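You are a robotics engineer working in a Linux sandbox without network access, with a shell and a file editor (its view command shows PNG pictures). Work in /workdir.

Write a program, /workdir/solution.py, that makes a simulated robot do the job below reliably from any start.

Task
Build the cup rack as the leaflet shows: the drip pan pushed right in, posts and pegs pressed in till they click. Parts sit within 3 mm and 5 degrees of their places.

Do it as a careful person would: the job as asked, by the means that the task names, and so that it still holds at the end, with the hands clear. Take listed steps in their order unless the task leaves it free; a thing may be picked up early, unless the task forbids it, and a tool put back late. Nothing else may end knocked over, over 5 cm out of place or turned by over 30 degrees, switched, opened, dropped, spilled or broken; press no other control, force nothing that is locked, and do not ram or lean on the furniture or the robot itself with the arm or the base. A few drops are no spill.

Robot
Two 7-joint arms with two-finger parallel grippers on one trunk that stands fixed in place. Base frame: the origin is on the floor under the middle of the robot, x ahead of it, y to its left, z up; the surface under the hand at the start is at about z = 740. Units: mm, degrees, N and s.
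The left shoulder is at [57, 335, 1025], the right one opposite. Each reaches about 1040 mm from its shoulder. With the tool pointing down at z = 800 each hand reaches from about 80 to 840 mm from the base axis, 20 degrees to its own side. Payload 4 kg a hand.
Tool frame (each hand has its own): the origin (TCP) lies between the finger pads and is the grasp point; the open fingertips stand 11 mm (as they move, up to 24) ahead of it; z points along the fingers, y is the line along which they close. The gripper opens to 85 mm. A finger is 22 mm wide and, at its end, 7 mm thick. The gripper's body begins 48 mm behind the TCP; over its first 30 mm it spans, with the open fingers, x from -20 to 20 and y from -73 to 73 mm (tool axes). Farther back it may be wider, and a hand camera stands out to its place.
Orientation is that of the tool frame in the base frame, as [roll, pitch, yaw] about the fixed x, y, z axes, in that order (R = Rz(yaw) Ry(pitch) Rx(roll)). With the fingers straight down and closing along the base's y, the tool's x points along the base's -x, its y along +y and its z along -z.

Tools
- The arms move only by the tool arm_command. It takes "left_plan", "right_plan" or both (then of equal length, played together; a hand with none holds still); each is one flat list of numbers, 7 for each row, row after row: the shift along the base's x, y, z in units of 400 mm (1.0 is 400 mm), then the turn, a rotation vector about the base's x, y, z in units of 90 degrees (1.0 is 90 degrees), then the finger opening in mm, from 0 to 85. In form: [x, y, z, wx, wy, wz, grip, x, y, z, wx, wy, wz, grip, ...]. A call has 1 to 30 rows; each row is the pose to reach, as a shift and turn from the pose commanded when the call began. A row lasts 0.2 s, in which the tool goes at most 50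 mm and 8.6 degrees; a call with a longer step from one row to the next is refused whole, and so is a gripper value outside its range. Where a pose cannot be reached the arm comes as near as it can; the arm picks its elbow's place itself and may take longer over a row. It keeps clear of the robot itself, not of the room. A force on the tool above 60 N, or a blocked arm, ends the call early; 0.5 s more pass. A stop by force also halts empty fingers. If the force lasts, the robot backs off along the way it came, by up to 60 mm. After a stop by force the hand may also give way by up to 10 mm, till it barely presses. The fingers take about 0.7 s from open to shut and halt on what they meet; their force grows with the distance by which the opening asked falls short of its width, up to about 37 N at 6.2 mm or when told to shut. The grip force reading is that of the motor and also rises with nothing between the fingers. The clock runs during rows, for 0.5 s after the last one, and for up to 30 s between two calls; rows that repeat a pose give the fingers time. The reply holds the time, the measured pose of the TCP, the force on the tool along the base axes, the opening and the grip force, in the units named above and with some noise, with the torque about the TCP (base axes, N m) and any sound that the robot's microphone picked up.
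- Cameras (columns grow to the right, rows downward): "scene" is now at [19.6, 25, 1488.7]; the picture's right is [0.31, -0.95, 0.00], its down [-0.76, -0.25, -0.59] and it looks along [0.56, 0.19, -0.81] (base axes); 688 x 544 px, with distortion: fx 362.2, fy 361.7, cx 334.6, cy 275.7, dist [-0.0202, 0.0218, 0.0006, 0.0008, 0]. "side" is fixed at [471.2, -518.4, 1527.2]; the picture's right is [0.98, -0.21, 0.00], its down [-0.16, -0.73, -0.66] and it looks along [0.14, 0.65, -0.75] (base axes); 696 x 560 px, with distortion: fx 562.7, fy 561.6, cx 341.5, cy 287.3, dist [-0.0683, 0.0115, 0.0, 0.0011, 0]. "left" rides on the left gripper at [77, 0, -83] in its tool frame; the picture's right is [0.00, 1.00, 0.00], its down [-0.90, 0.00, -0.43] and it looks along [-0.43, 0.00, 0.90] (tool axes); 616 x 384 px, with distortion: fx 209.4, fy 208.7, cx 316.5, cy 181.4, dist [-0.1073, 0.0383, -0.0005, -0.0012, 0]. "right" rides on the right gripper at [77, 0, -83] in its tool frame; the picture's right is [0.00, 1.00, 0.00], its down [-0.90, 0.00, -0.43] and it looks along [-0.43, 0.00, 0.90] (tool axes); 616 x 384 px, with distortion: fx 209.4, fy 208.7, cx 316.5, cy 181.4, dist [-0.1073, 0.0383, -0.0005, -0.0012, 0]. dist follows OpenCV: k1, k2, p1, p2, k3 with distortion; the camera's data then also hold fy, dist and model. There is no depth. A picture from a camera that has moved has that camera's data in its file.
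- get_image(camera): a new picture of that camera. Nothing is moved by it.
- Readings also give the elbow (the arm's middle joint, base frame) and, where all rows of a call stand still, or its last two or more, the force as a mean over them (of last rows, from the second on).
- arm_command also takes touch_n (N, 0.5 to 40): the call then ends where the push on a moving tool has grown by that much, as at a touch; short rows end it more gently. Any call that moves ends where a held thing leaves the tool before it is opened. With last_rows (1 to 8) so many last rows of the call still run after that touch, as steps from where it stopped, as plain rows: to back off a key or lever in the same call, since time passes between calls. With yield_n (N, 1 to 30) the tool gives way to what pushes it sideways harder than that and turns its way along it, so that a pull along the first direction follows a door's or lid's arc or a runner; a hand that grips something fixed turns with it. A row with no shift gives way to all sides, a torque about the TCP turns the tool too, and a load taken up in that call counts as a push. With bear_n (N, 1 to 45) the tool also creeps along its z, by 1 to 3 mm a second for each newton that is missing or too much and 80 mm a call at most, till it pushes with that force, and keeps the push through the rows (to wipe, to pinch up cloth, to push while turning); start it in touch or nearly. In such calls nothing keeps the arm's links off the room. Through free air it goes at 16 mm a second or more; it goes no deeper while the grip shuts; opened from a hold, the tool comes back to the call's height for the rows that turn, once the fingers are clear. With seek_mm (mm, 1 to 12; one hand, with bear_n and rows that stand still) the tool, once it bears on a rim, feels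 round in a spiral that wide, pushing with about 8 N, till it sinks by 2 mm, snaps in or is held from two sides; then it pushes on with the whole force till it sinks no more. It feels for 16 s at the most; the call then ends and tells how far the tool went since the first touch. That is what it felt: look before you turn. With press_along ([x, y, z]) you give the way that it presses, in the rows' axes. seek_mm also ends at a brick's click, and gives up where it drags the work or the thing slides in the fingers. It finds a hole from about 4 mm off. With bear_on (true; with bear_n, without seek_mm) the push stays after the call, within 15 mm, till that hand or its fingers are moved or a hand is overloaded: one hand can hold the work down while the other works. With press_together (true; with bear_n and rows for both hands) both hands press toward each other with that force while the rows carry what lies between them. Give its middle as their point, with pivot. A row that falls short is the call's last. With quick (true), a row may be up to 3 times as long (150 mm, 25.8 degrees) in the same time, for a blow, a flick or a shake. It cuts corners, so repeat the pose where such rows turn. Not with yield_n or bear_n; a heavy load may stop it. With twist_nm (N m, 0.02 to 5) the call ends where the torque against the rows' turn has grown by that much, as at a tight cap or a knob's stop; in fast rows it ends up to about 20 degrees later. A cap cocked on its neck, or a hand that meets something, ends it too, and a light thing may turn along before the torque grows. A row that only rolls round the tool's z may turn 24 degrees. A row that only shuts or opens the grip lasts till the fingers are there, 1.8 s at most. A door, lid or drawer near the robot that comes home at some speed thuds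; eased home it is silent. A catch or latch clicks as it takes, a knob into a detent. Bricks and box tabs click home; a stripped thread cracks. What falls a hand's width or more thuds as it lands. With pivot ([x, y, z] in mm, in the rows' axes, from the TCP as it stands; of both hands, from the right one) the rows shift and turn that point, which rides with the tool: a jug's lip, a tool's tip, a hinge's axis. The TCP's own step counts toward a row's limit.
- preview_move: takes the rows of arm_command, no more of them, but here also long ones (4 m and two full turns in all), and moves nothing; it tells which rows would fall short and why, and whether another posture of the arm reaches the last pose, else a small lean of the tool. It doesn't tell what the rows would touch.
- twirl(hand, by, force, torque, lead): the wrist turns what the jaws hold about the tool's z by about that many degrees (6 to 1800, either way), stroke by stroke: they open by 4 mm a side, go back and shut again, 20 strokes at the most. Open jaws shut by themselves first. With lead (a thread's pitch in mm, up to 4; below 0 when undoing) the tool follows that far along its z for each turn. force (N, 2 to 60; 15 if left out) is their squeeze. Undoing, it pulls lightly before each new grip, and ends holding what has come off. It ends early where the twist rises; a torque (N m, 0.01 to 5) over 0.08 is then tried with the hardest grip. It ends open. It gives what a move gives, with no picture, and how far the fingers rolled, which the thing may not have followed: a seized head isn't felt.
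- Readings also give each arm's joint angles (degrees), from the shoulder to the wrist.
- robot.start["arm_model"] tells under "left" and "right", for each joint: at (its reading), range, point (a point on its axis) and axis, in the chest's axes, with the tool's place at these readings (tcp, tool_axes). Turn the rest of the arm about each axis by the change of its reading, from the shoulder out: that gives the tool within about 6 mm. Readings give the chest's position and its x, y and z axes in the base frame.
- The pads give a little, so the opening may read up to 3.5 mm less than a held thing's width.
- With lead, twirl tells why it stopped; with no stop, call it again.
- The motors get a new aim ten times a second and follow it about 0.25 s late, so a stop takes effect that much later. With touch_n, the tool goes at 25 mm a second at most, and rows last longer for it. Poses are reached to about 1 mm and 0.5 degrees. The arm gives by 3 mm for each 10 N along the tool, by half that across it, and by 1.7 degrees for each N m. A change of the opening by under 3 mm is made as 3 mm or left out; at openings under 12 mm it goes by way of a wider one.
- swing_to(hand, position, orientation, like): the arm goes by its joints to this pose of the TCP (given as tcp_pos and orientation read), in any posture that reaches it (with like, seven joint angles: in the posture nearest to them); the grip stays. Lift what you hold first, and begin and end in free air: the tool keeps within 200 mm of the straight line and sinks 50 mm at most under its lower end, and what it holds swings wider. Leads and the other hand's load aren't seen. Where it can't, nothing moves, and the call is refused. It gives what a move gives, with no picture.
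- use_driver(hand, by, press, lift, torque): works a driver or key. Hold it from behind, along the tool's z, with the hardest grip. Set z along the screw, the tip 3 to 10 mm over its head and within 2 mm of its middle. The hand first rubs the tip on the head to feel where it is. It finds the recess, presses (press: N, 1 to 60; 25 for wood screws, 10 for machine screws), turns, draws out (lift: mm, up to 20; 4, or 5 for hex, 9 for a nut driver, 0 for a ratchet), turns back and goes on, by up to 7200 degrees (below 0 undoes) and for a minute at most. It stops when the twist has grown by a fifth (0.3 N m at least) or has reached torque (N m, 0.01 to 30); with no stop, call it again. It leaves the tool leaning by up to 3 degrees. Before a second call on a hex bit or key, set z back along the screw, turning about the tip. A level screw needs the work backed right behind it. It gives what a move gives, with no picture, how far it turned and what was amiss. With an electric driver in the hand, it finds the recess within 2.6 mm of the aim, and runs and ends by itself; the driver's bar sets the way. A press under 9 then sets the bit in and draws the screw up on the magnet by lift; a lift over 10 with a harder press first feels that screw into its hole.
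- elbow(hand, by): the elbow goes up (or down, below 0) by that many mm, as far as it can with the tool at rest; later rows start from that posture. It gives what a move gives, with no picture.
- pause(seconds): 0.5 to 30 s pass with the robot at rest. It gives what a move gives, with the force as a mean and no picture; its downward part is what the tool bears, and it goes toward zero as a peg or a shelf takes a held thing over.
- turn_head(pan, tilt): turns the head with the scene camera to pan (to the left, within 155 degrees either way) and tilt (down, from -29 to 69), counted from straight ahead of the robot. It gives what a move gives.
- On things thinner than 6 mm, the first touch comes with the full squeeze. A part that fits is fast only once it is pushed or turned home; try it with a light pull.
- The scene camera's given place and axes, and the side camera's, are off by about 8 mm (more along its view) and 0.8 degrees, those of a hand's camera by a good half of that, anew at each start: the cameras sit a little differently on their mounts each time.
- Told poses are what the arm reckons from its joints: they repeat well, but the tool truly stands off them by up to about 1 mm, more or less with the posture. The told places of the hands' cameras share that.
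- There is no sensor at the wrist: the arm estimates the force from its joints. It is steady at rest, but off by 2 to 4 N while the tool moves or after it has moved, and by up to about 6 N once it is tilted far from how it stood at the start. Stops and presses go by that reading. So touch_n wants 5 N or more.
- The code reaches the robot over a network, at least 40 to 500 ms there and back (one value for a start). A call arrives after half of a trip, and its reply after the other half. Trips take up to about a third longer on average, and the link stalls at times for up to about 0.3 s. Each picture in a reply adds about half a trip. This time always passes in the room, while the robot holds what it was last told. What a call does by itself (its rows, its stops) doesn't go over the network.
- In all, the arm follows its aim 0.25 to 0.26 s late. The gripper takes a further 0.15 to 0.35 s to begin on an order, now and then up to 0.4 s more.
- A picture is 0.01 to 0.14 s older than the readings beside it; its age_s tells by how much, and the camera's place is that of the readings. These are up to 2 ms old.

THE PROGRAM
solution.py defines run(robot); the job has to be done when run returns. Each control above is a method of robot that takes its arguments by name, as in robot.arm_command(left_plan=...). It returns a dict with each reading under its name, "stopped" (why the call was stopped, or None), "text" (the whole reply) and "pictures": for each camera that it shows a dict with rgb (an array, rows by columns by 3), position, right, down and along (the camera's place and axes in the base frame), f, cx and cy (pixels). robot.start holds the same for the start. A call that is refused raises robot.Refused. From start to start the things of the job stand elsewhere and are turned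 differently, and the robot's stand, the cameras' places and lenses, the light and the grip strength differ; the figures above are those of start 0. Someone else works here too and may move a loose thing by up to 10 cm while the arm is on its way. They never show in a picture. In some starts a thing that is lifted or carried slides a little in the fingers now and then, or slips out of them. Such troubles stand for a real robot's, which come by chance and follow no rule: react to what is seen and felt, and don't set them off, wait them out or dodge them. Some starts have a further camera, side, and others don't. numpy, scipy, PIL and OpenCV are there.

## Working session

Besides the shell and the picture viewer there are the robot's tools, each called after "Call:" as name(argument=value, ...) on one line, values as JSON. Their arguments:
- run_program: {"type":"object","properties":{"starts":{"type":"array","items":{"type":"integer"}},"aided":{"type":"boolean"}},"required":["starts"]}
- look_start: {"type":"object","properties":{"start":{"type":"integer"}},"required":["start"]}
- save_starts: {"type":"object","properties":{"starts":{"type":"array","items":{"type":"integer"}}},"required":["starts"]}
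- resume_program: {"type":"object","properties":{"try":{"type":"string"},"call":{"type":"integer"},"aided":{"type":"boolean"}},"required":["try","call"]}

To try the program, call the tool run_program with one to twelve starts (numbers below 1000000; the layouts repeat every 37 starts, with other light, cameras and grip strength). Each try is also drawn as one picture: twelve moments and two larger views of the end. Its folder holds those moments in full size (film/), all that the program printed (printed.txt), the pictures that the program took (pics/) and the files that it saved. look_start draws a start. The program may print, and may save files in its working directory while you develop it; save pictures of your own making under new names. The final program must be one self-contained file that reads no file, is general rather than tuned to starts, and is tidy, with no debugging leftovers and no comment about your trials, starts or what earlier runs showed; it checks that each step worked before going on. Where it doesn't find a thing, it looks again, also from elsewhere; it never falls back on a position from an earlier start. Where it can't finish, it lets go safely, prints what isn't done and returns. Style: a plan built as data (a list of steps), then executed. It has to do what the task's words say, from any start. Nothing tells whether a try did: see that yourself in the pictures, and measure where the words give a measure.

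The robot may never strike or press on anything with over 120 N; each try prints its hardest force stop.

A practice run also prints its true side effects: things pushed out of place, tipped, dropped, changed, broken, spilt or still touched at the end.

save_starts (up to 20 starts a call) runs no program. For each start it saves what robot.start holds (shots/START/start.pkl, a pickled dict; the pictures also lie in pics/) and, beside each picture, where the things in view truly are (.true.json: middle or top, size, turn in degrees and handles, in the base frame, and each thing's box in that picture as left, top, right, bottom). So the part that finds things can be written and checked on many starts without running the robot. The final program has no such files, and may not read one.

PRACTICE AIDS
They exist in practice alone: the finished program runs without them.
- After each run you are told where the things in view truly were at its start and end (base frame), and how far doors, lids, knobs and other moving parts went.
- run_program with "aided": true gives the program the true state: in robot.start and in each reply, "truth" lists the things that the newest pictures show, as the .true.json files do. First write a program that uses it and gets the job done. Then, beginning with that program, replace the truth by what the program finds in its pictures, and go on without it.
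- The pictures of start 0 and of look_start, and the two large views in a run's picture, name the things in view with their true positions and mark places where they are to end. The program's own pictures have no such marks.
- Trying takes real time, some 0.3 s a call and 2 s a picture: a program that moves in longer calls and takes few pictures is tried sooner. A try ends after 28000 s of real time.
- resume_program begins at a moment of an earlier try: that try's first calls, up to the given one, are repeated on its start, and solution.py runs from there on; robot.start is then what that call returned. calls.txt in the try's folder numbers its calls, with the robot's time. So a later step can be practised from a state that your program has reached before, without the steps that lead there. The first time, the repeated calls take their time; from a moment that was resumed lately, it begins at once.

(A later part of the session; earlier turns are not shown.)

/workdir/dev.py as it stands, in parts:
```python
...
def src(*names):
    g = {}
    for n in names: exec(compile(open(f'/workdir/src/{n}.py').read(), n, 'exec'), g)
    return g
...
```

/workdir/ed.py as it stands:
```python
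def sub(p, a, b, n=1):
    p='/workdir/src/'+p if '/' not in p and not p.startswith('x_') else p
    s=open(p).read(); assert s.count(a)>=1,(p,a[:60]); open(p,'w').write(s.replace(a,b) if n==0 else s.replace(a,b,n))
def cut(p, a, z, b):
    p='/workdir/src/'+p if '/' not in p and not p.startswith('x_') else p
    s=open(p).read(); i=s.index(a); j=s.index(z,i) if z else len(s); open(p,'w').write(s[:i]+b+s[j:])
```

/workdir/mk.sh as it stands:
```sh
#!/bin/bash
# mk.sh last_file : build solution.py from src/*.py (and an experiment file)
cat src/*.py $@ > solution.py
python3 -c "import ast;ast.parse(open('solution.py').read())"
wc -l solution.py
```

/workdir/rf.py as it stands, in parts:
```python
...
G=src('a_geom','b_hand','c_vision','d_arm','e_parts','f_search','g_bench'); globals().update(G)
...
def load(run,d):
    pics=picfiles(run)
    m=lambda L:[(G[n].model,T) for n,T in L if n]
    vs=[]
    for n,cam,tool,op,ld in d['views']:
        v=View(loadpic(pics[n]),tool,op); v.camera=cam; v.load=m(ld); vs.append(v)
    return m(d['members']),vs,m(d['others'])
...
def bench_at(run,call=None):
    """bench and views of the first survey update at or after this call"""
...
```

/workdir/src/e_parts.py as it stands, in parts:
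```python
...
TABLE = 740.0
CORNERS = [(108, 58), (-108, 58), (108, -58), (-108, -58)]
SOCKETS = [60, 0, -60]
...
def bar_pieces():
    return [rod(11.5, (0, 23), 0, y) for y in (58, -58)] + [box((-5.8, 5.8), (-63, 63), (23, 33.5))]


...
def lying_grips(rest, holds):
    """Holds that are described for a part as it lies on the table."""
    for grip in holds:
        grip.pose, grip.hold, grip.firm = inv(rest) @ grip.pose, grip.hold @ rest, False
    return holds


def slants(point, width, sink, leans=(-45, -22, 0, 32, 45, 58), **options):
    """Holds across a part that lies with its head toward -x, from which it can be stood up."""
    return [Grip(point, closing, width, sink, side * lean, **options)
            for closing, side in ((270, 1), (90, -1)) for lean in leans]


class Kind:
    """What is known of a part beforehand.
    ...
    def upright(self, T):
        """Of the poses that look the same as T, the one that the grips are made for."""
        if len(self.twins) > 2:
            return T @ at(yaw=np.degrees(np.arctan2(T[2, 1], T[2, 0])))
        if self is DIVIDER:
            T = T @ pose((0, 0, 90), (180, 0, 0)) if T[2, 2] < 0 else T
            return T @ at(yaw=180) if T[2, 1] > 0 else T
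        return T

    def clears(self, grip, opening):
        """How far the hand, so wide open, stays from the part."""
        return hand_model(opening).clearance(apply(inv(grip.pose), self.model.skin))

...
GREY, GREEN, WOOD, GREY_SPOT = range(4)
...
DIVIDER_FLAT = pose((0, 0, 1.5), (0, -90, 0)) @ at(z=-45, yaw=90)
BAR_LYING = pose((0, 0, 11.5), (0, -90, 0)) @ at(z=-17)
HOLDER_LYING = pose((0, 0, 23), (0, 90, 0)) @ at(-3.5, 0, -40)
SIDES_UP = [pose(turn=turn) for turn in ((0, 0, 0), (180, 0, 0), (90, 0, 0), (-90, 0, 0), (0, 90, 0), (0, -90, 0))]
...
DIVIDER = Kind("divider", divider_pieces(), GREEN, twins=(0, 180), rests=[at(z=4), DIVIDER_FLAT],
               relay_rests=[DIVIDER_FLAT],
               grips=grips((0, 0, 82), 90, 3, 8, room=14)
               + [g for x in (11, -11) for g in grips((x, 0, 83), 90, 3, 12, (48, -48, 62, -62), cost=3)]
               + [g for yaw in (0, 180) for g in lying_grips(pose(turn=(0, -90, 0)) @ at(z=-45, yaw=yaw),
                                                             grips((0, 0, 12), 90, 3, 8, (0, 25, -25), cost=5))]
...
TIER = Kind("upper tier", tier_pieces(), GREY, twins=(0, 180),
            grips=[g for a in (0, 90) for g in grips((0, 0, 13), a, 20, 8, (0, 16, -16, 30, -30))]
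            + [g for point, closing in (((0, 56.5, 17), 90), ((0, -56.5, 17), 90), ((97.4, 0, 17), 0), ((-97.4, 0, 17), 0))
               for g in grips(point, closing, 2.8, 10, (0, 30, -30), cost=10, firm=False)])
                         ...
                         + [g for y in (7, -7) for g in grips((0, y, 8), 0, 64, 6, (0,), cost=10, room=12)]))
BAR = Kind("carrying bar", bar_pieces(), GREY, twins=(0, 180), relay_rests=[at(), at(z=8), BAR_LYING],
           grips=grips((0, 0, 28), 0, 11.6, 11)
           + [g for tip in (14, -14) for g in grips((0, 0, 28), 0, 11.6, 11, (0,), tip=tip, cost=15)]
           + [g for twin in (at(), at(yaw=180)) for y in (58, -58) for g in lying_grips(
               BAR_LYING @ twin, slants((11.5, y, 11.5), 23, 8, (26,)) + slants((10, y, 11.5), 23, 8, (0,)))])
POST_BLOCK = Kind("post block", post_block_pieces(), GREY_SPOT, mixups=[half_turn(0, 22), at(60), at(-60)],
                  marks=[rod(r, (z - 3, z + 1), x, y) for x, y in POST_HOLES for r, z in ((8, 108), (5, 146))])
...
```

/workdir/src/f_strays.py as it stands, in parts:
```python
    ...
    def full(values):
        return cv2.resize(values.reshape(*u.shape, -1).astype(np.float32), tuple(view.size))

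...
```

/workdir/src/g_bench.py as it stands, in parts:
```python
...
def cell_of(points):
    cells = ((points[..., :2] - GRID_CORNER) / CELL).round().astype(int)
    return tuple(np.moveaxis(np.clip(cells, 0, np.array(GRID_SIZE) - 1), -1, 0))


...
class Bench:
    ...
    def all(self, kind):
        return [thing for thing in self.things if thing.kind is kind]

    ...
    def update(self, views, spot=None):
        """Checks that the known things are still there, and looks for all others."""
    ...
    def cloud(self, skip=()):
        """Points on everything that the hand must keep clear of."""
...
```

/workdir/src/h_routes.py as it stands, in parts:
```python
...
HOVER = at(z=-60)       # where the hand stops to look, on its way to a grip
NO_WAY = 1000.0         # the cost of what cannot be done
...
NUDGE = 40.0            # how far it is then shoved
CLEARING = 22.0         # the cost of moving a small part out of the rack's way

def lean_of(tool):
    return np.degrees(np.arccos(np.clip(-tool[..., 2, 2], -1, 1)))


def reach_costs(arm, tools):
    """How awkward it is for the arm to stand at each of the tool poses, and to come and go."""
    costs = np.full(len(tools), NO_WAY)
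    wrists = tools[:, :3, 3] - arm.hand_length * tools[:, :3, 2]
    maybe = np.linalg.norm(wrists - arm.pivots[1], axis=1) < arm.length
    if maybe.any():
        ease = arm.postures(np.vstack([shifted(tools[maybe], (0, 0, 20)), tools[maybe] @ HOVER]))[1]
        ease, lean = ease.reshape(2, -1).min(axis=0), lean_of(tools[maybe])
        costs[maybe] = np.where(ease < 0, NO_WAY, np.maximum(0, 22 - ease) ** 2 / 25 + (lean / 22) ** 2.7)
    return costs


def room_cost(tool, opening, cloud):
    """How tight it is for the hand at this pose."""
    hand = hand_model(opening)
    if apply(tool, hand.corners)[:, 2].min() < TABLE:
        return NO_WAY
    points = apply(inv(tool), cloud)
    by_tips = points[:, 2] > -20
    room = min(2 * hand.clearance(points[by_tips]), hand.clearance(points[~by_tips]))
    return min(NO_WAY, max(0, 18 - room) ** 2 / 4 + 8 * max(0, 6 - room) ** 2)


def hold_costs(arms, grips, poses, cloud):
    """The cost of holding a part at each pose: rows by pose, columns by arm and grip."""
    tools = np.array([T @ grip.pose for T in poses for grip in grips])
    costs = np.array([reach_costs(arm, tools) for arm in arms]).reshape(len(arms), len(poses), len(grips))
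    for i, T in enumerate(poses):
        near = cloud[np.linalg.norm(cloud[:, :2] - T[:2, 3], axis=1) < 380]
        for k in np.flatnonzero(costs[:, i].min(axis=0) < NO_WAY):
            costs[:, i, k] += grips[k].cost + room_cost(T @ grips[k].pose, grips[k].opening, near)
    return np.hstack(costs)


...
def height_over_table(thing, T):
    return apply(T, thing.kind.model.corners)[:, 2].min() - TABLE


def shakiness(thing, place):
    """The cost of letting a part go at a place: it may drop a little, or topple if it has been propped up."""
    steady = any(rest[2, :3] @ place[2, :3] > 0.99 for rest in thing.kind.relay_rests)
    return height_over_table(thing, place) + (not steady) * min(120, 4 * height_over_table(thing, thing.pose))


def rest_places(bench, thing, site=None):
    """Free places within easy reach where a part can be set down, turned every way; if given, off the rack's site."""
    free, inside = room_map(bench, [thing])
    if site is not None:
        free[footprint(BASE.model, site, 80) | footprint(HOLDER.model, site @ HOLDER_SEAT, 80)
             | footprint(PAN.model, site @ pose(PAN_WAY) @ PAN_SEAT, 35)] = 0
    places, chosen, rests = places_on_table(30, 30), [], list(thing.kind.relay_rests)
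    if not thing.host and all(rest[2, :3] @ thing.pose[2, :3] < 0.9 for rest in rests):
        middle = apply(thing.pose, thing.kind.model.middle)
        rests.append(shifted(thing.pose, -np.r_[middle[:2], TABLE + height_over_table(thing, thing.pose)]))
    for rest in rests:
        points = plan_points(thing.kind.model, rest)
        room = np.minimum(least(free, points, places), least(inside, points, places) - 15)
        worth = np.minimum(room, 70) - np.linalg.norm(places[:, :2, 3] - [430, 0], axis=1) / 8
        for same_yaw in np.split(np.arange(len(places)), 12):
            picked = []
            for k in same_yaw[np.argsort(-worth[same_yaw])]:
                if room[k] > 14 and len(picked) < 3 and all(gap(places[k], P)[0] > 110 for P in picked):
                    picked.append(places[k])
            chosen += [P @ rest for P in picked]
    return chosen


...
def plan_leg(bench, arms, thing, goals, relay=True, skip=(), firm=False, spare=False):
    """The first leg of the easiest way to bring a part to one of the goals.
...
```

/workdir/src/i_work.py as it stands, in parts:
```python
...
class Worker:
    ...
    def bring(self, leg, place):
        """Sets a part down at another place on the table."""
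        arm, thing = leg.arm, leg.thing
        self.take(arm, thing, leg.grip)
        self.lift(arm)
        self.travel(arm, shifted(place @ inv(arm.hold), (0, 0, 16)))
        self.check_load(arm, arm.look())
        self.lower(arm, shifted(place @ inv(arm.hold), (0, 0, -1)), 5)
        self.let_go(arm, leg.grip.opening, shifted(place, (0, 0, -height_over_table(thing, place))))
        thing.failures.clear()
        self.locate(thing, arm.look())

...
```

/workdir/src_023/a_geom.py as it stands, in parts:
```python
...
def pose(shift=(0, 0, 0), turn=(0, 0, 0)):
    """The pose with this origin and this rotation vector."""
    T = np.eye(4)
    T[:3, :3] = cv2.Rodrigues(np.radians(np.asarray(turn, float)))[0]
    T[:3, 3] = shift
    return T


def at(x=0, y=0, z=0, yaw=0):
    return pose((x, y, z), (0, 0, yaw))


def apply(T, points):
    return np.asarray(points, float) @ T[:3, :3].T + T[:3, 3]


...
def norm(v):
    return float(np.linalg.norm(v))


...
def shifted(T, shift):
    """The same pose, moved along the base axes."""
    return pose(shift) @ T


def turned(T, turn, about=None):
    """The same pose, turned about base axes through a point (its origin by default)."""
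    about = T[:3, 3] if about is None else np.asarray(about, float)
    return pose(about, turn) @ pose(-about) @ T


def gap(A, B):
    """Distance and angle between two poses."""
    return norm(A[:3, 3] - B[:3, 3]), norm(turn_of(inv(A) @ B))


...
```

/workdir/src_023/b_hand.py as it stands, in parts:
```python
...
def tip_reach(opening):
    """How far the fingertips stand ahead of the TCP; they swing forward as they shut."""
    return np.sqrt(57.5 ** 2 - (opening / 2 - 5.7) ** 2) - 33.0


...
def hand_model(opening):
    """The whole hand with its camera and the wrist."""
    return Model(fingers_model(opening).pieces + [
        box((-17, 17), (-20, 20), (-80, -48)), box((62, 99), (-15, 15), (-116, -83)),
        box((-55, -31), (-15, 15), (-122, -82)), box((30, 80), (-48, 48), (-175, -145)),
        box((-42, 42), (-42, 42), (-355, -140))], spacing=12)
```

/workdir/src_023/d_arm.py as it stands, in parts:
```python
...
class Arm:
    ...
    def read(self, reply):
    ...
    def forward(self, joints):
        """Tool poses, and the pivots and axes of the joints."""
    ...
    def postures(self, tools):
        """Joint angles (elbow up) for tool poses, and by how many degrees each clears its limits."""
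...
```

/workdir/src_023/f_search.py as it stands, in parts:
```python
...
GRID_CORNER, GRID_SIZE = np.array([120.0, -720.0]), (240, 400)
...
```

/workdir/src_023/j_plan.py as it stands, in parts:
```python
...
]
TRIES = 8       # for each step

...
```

View /workdir/runs/024_start12/film.png

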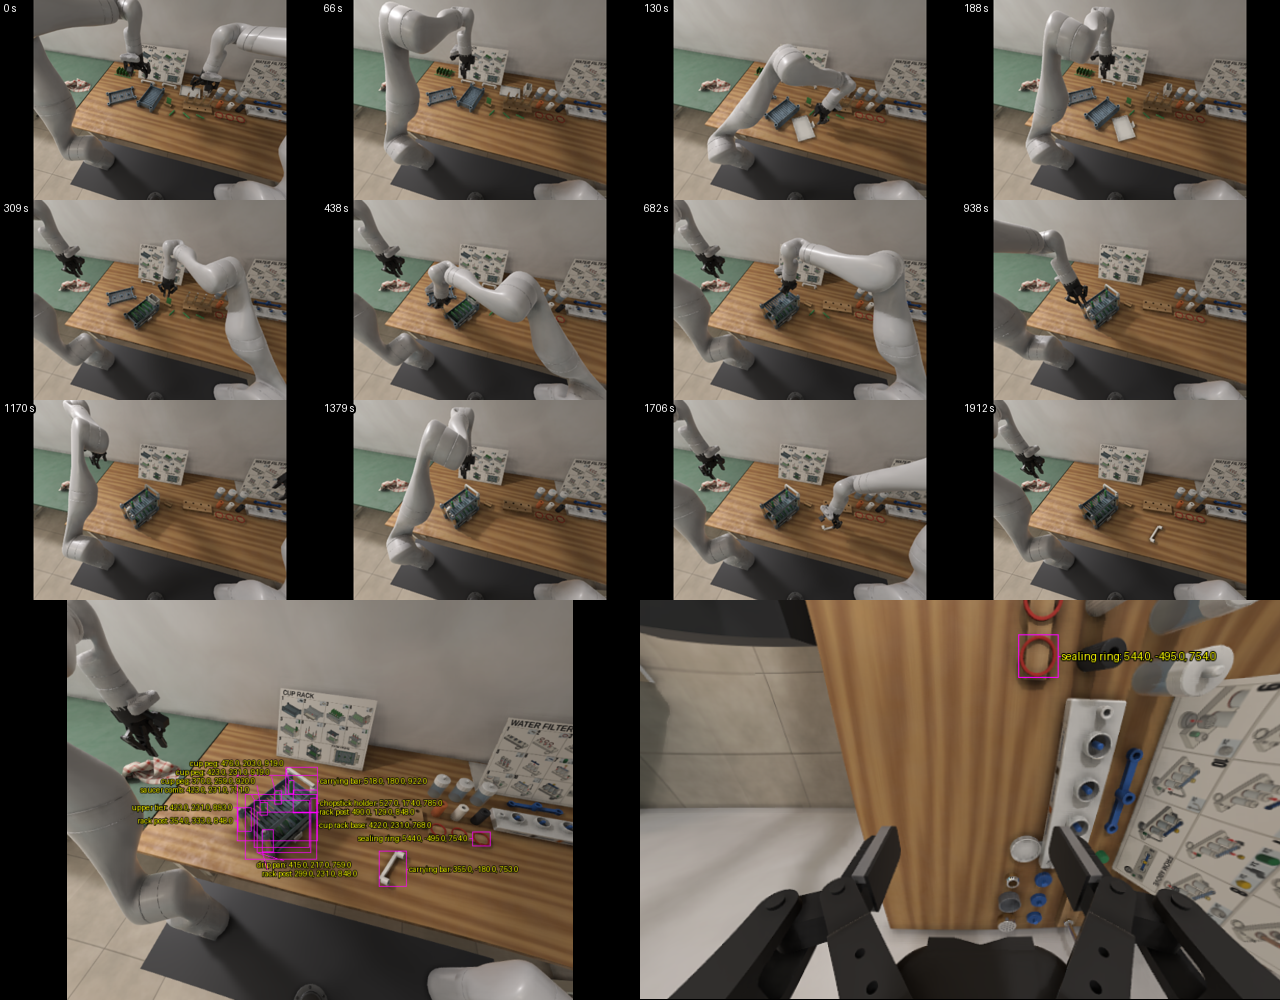

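```bash
cd /workdir; grep -l leant runs/*/log.txt; python3 - <<'E'
from ed import *
sub('e_parts.py','''BAR_LYING = pose((0, 0, 11.5), (0, -90, 0)) @ at(z=-17)
''','''BAR_LEVEL = pose((0, 0, 11.5), (0, -90, 0)) @ at(z=-17)
BAR_LYING = pose((17, 0, 19.8), (0, -114, 0))
BAR_ROCKING = pose((0, 0, 3.2), (0, -16, 0))        # let go like this, it rocks back onto its feet
''')
cut('e_parts.py','BAR = Kind(','POST_BLOCK = Kind','''BAR = Kind("carrying bar", bar_pieces(), GREY, twins=(0, 180), relay_rests=[at(), BAR_ROCKING, BAR_LYING],
           grips=grips((0, 0, 28), 0, 11.6, 11)
           + [g for tip in (14, -14) for g in grips((0, 0, 28), 0, 11.6, 11, (0,), tip=tip, cost=15)]
           + [g for y in (58, -58) for g in lying_grips(
               BAR_LEVEL, slants((11.5, y, 11.5), 23, 8, (26,)) + slants((10, y, 11.5), 23, 8, (0,)))])
''')
sub('e_parts.py','''        if self is DIVIDER:
''','''        if self is BAR and T[2, 0] < 0:
            return T @ at(yaw=180)
        if self is DIVIDER:
''')
cut('h_routes.py','def shakiness(','def rest_places(','''def settled(thing, place):
    """How a part that is let go at a place comes to stand, if it doesn't topple."""
    if place[2, 2] > 0.9:
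        place = turned(place, np.degrees(np.cross(place[:3, 2], (0, 0, 1))))
    return shifted(place, (0, 0, -height_over_table(thing, place)))


def shakiness(thing, place):
    """The cost of letting a part go at a place: it may rock, or topple if it has been propped up."""
    known = any(rest[2, :3] @ place[2, :3] > 0.999 for rest in thing.kind.relay_rests)
    return gap(place, settled(thing, place))[1] + (not known) * min(120, 4 * height_over_table(thing, thing.pose))


''')
sub('h_routes.py','''    if not thing.host and all(rest[2, :3] @ thing.pose[2, :3] < 0.9 for rest in rests):''','''    if not thing.host and all(rest[2, :3] @ thing.pose[2, :3] < 0.9 for rest in rests):''')
sub('i_work.py','shifted(place, (0, 0, -height_over_table(thing, place)))','settled(thing, place)')
cut('h_routes.py','def reach_costs(','def room_cost(','''def reach_costs(arm, tools, skyline=None):
    """How awkward it is for the arm to stand at each of the tool poses, and to come and go.

    skyline: for each cell, the height that the middle of the arm's links should keep.
    """
    costs = np.full(len(tools), NO_WAY)
    wrists = tools[:, :3, 3] - arm.hand_length * tools[:, :3, 2]
    maybe = np.linalg.norm(wrists - arm.pivots[1], axis=1) < arm.length
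    if maybe.any():
        joints, ease = arm.postures(np.vstack([shifted(tools[maybe], (0, 0, 20)), tools[maybe] @ HOVER]))
        ease, lean = ease.reshape(2, -1).min(axis=0), lean_of(tools[maybe])
        costs[maybe] = np.where(ease < 0, NO_WAY, np.maximum(0, 22 - ease) ** 2 / 25 + (lean / 22) ** 2.7)
        if skyline is not None:
            shoulder, elbow, wrist = arm.forward(joints[:len(ease)])[1][:, 1:6:2].transpose(1, 0, 2)
            links = np.vstack([np.linspace(wrist, elbow, 6), np.linspace(elbow, shoulder, 4)[1:3]])
            costs[maybe] += np.maximum(0, (skyline[cell_of(links)] - links[..., 2]).max(axis=0)) ** 2 / 15
    return costs


''')
sub('h_routes.py','''    costs = np.array([reach_costs(arm, tools) for arm in arms]).reshape(len(arms), len(poses), len(grips))
''','''    skyline = np.full(GRID_SIZE, TABLE, np.float32)
    np.maximum.at(skyline, cell_of(cloud), np.minimum(cloud[:, 2], TABLE + RACK_HEIGHT))
    skyline = cv2.dilate(skyline, np.ones((37, 37))) + LINK_ROOM
    costs = np.array([reach_costs(arm, tools, skyline) for arm in arms]).reshape(len(arms), len(poses), len(grips))
''')
sub('h_routes.py','''CLEARING = 22.0 ''','''LINK_ROOM = 115.0       # how far the middle of the arm's links should stay above things
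CLEARING = 22.0 ''')
sub('e_parts.py','''CORNERS = [''','''RACK_HEIGHT = 212.0
CORNERS = [''')
sub('j_plan.py','TRIES = 8       #','TRIES = 12      #')
E
cat > t51.py <<'E'
from rf import *
import time
for n in ('f_strays','h_routes'): exec(compile(open(f'src/{n}.py').read(),n,'exec'),G)
G['note']=lambda *a:None
globals().update(G)
class R: start=pickle.load(open('shots/12/start.pkl','rb'))
arms=[Arm(R,n) for n in ('left','right')]
print(arms[0].hand_length, len(BAR.grips), [apply(r,BAR.model.corners)[:,2].min().round(1) for r in BAR.relay_rests])
for call in (227,275,341):
    b,views=bench_at('024_start12',call)
    bar=[t for t in b.all(BAR) if not t.host][0]; tier=b.all(TIER)[0]; bar.pose=BAR.upright(bar.pose)
    goals=[[tier.pose@at(-108,0,24+o,y) for o in (21,0,0)] for y in (0,180)]
    t=time.time(); leg=plan_leg(b,arms,bar,goals)
    print(round(leg.cost),leg.arm.name,leg.grip.width,leg.grip.pose[:3,3].round(),lean_of(bar.pose@leg.grip.pose).round(),leg.place is not None and (leg.place[:3,2:].T.round(1).tolist(),lean_of(leg.place@leg.grip.pose).round()),round(time.time()-t))
E
python3 t51.py
```

```text
runs/024_start12/log.txt
309.50001615509103 22 [np.float64(0.0), np.float64(0.0), np.float64(-0.1)]
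1000 right 11.6 [ 0. -4. 44.] 113.0 False 2
1001 left 11.6 [ 0. -4. 44.] 116.0 False 2
1001 left 11.6 [-0.  4. 44.] 115.0 False 2
```

```bash
cd /workdir; python3 - <<'E'
from dev import *
G=src('a_geom','b_hand','c_vision','d_arm','e_parts'); globals().update(G)
for g in BAR.grips[14:]:
    h=hand_model(g.opening)
    print(g.pose[:3,3].round(1), round(BAR.clears(g,g.opening),1), round(BAR.clears(g,24),1), [ (round(np.degrees(np.arccos(-(r@g.pose)[2,2]))), apply(r@g.pose,h.corners)[:,2].min().round(1), apply(r@g.pose,hand_model(24).corners)[:,2].min().round(1)) for r in BAR.relay_rests])
E
```

```text
[18.6 58.  14.6] 2.2 0.5 [(64, np.float64(-38.0), np.float64(-38.0)), (48, np.float64(-1.0), np.float64(-2.0)), (50, np.float64(7.8), np.float64(6.9))]
[18.6 58.  14.6] 2.2 0.5 [(64, np.float64(-5.3), np.float64(-5.9)), (48, np.float64(-1.0), np.float64(-2.0)), (50, np.float64(7.8), np.float64(6.9))]
[16.2 58.   7. ] 5.0 0.5 [(90, np.float64(-92.0), np.float64(-92.0)), (74, np.float64(-57.9), np.float64(-57.9)), (24, np.float64(6.6), np.float64(5.2))]
[16.2 58.   7. ] 5.0 0.5 [(90, np.float64(-48.0), np.float64(-48.0)), (74, np.float64(-15.9), np.float64(-15.9)), (24, np.float64(6.6), np.float64(5.2))]
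[ 18.6 -58.   14.6] 2.2 0.5 [(64, np.float64(-38.0), np.float64(-38.0)), (48, np.float64(-1.0), np.float64(-2.0)), (50, np.float64(7.8), np.float64(6.9))]
[ 18.6 -58.   14.6] 2.2 0.5 [(64, np.float64(-5.3), np.float64(-5.9)), (48, np.float64(-1.0), np.float64(-2.0)), (50, np.float64(7.8), np.float64(6.9))]
[ 16.2 -58.    7. ] 5.0 0.5 [(90, np.float64(-92.0), np.float64(-92.0)), (74, np.float64(-57.9), np.float64(-57.9)), (24, np.float64(6.6), np.float64(5.2))]
[ 16.2 -58.    7. ] 5.0 0.5 [(90, np.float64(-48.0), np.float64(-48.0)), (74, np.float64(-15.9), np.float64(-15.9)), (24, np.float64(6.6), np.float64(5.2))]
```

```bash
cd /workdir; python3 - <<'E'
from dev import *
G=src('a_geom','b_hand','c_vision','d_arm','e_parts'); globals().update(G)
for sl in (18,22,26):
  for sink in (5,6.5,8):
    for x in (10.5,11.5):
      g=lying_grips(BAR_LEVEL, slants((x,58,11.5),23,sink,(sl,)))[1]
      print(sl,sink,x,round(BAR.clears(g,g.opening),1),[apply(pose((0,0,11.5*np.sin(np.radians(a))),(0,-a,0))@g.pose,hand_model(24).corners)[:,2].min().round(1).item() for a in (16,18,20)], apply(g.pose,[[11,0,tip_reach(23)],[-11,0,tip_reach(23)]])[:,[0,2]].round(1).tolist())
E
```

```text
18 5 10.5 2.9 [-0.6, -0.1, 0.4] [[-5.0, 16.4], [1.8, -4.5]]
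18 5 11.5 3.9 [-1.6, -1.1, -0.6] [[-5.0, 15.4], [1.8, -5.5]]
18 6.5 10.5 2.9 [-1.5, -1.0, -0.6] [[-6.5, 16.0], [0.3, -5.0]]
18 6.5 11.5 3.9 [-2.5, -2.0, -1.5] [[-6.5, 15.0], [0.3, -6.0]]
18 8 10.5 2.9 [-2.4, -2.0, -1.6] [[-8.0, 15.5], [-1.2, -5.5]]
18 8 11.5 3.9 [-3.3, -2.9, -2.5] [[-8.0, 14.5], [-1.2, -6.5]]
22 5 10.5 2.1 [0.2, 0.7, 1.3] [[-5.0, 16.3], [3.2, -4.1]]
22 5 11.5 3.1 [-0.8, -0.2, 0.3] [[-5.0, 15.3], [3.2, -5.1]]
22 6.5 10.5 2.1 [-0.8, -0.3, 0.2] [[-6.5, 15.7], [1.7, -4.7]]
22 6.5 11.5 3.1 [-1.8, -1.3, -0.8] [[-6.5, 14.7], [1.7, -5.7]]
22 8 10.5 2.1 [-1.8, -1.3, -0.9] [[-8.0, 15.1], [0.2, -5.3]]
22 8 11.5 3.1 [-2.8, -2.3, -1.8] [[-8.0, 14.1], [0.2, -6.3]]
26 5 10.5 1.3 [1.1, 1.7, 2.3] [[-5.0, 16.3], [4.6, -3.5]]
26 5 11.5 2.2 [0.2, 0.8, 1.4] [[-5.0, 15.3], [4.6, -4.5]]
26 6.5 10.5 1.3 [0.0, 0.6, 1.1] [[-6.5, 15.6], [3.1, -4.2]]
26 6.5 11.5 2.2 [-0.9, -0.4, 0.2] [[-6.5, 14.6], [3.1, -5.2]]
26 8 10.5 1.3 [-1.1, -0.6, -0.1] [[-8.0, 14.8], [1.6, -4.9]]
26 8 11.5 2.2 [-2.0, -1.5, -1.0] [[-8.0, 13.8], [1.6, -5.9]]
```

```bash
cd /workdir; python3 - <<'E'
from ed import *
sub('e_parts.py','BAR_ROCKING = pose((0, 0, 3.2), (0, -16, 0))  ','BAR_ROCKING = pose((0, 0, 5), (0, -18, 0))    ')
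sub('e_parts.py','slants((11.5, y, 11.5), 23, 8, (26,))','slants((11.5, y, 11.5), 23, 6.5, (26,))')
E
python3 t51.py; sed -i 's#^RES_START.*#RES_START, RES_BENCH, RES_MISSING = 12, "/workdir/runs/024_start12/bench212.pkl", [("carrying bar", (332, 278, 860, 60))]#' x_resume.py; ls runs/024_start12/bench2*; sed -n 187,191p runs/024_start12/calls.txt; ./mk.sh x_dev.py x_resume.py
```

```text
309.50001615509103 22 [np.float64(0.0), np.float64(1.4), np.float64(-0.1)]
100 left 23 [ 20. -58.  15.] 50.0 ([[-0.3, -0.2, 1.0], [410.0, 10.0, 745.0]], np.float64(46.0)) 2
138 left 23 [ 16. -58.   7.] 27.0 ([[0.9, -0.0, -0.4], [303.0, -110.0, 759.8]], np.float64(24.0)) 2
95 right 23 [20. 58. 15.] 52.0 ([[-0.2, 0.3, 1.0], [380.0, 10.0, 745.0]], np.float64(46.0)) 2
runs/024_start12/bench212.pkl
runs/024_start12/bench227.pkl
runs/024_start12/bench24.pkl
runs/024_start12/bench264.pkl
runs/024_start12/bench275.pkl
187 438.2 s arm_command
188 440.8 s arm_command
189 442.6 s arm_command
190 443.0 s get_image
191 451.6 s arm_command
2475 solution.py
```

```bash
cd /workdir; awk '$2>1448 && $2<1462' runs/024_start12/calls.txt
```

```text
573 1449.1 s arm_command
574 1451.2 s arm_command
575 1453.0 s arm_command
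576 1460.4 s arm_command
```

Call:
resume_program(try="024_start12", call=575, aided=true)

```text
start 12: the program ran to its end; ended at 1691 s after 100 calls; force stops 0; side effects: none; picture: runs/025_start12/film.png
truly, at the start (base frame, mm): cup rack base middle [576.0, 195.0, 768.0], turned -14.0 degrees; drip pan middle [724.0, -115.0, 755.0], turned -90.0 degrees; saucer comb middle [833.0, 546.0, 763.0], turned -95.0 degrees; chopstick holder middle [760.0, -250.0, 780.0], turned -94.0 degrees; divider middle [549.0, 46.0, 789.0], turned -107.0 degrees; upper tier middle [539.0, 450.0, 752.0], turned -57.0 degrees; carrying bar middle [749.0, 276.0, 757.0], turned 177.0 degrees; carrying bar middle [752.0, 74.0, 757.0], turned 176.0 degrees; rack post middle [596.0, -88.0, 816.0], turned 94.0 degrees; rack post middle [600.0, -148.0, 816.0], turned 94.0 degrees; rack post middle [603.0, -208.0, 816.0], turned 94.0 degrees; rack post middle [607.0, -267.0, 816.0], turned 94.0 degrees; cup peg middle [480.0, 6.0, 748.0], turned -103.0 degrees; cup peg middle [484.0, -104.0, 748.0], turned 162.0 degrees; cup peg middle [500.0, -206.0, 748.0], turned 179.0 degrees; post block middle [580.0, -179.0, 752.0], turned -86.0 degrees
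truly, at the end (base frame, mm): cup rack base middle [423.0, 224.0, 768.0], turned -30.0 degrees; drip pan middle [416.0, 210.0, 759.0], turned -30.0 degrees; saucer comb middle [424.0, 224.0, 791.0], turned 150.0 degrees; chopstick holder middle [526.0, 163.0, 785.0], turned -30.0 degrees; divider middle [529.0, 161.0, 794.0], turned 150.0 degrees; upper tier middle [423.0, 223.0, 893.0], turned 150.0 degrees; carrying bar middle [516.0, 169.0, 922.0], turned 150.0 degrees; carrying bar middle [330.0, 279.0, 922.0], turned -30.0 degrees; rack post middle [487.0, 119.0, 848.0], turned 149.0 degrees; rack post middle [359.0, 328.0, 848.0], turned 30.0 degrees; rack post middle [300.0, 228.0, 848.0], turned 150.0 degrees; rack post middle [545.0, 219.0, 848.0], turned -151.0 degrees; cup peg middle [372.0, 254.0, 919.0], turned 72.0 degrees; cup peg middle [424.0, 223.0, 919.0], turned -18.0 degrees; cup peg middle [475.0, 193.0, 919.0], turned 72.0 degrees; sealing ring middle [544.0, -495.0, 754.0], turned 90.0 degrees
```

```bash
cd /workdir; grep -E "stray|found|leg |grip |hold |SETBACK|look round|inspect.*False|end |leant|locate|seated" runs/025_start12/log.txt | cut -c1-150 | head -40
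```

```text
#25 1498s look round [332.0 278.0] ['carrying bar']
#40 1547s stray carrying bar 0.74 1.09 [268.0 313.9 753.2] [0.9 -0.0 -0.4]
#40 1547s found carrying bar None [257.6 302.6 760.1] 46.73 [0.9 -0.0 -0.4]
#40 1547s leg carrying bar 99.72 left [20.1 -58.0 15.3] 50.30 None
#42 1564s locate carrying bar 0.59 [-0.3 -1.5 0.0 -0.0 -0.0 1.4]
#45 1570s grip 22.30 [0.3 1.8 -2.8] 41.70
#47 1572s hold carrying bar 0.58 0 0.58 [-0.6 0.2 -0.7] [-0.3 0.1 0.2] 22.30
#50 1582s hold carrying bar 0.52 1 0.63 [0.9 0.3 -0.7] [-0.3 -1.7 -0.7] 22.10
#54 1589s locate carrying bar 0.54 [-2.3 1.3 -0.0 -0.0 -0.0 -6.2]
#54 1589s leg carrying bar 0.85 right [0.0 -4.5 43.6] 16.00 0
#58 1602s locate carrying bar 0.82 [0.4 -1.0 0.0 -0.0 0.0 -0.5]
#61 1608s grip 12.00 [-0.2 0.2 0.1] 42.10
#63 1610s hold carrying bar 0.67 1 0.75 [-0.2 0.5 0.3] [0.3 0.6 0.0] 12.00
#65 1615s hold carrying bar 0.68 0 0.68 [-0.1 0.0 -0.0] [0.0 -0.0 0.0] 12.00
#65 1615s locate upper tier 0.67 [2.6 -0.4 0.0 -0.0 -0.0 0.1]
#67 1620s hold carrying bar 0.68 0 0.68 [-0.0 0.0 -0.0] [0.0 -0.0 0.0] 12.00
#67 1620s locate upper tier 0.67 [-0.2 0.0 0.0 0.0 0.0 0.0]
#73 1632s locate upper tier 0.65 [-0.2 0.5 -0.0 0.0 0.0 -0.1]
#73 1632s seated carrying bar 0.75 [-0.5 0.3 1.6] 0.19
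#100 1690s end 700.58 rss 540 cpu 33.22
```

```bash
cd /workdir; ./mk.sh x_dev.py; du -sh runs; df -h /workdir | tail -1
```

```text
2444 solution.py
4.9G	runs
/dev/vda        252G  6.6G   75G   9% /
```

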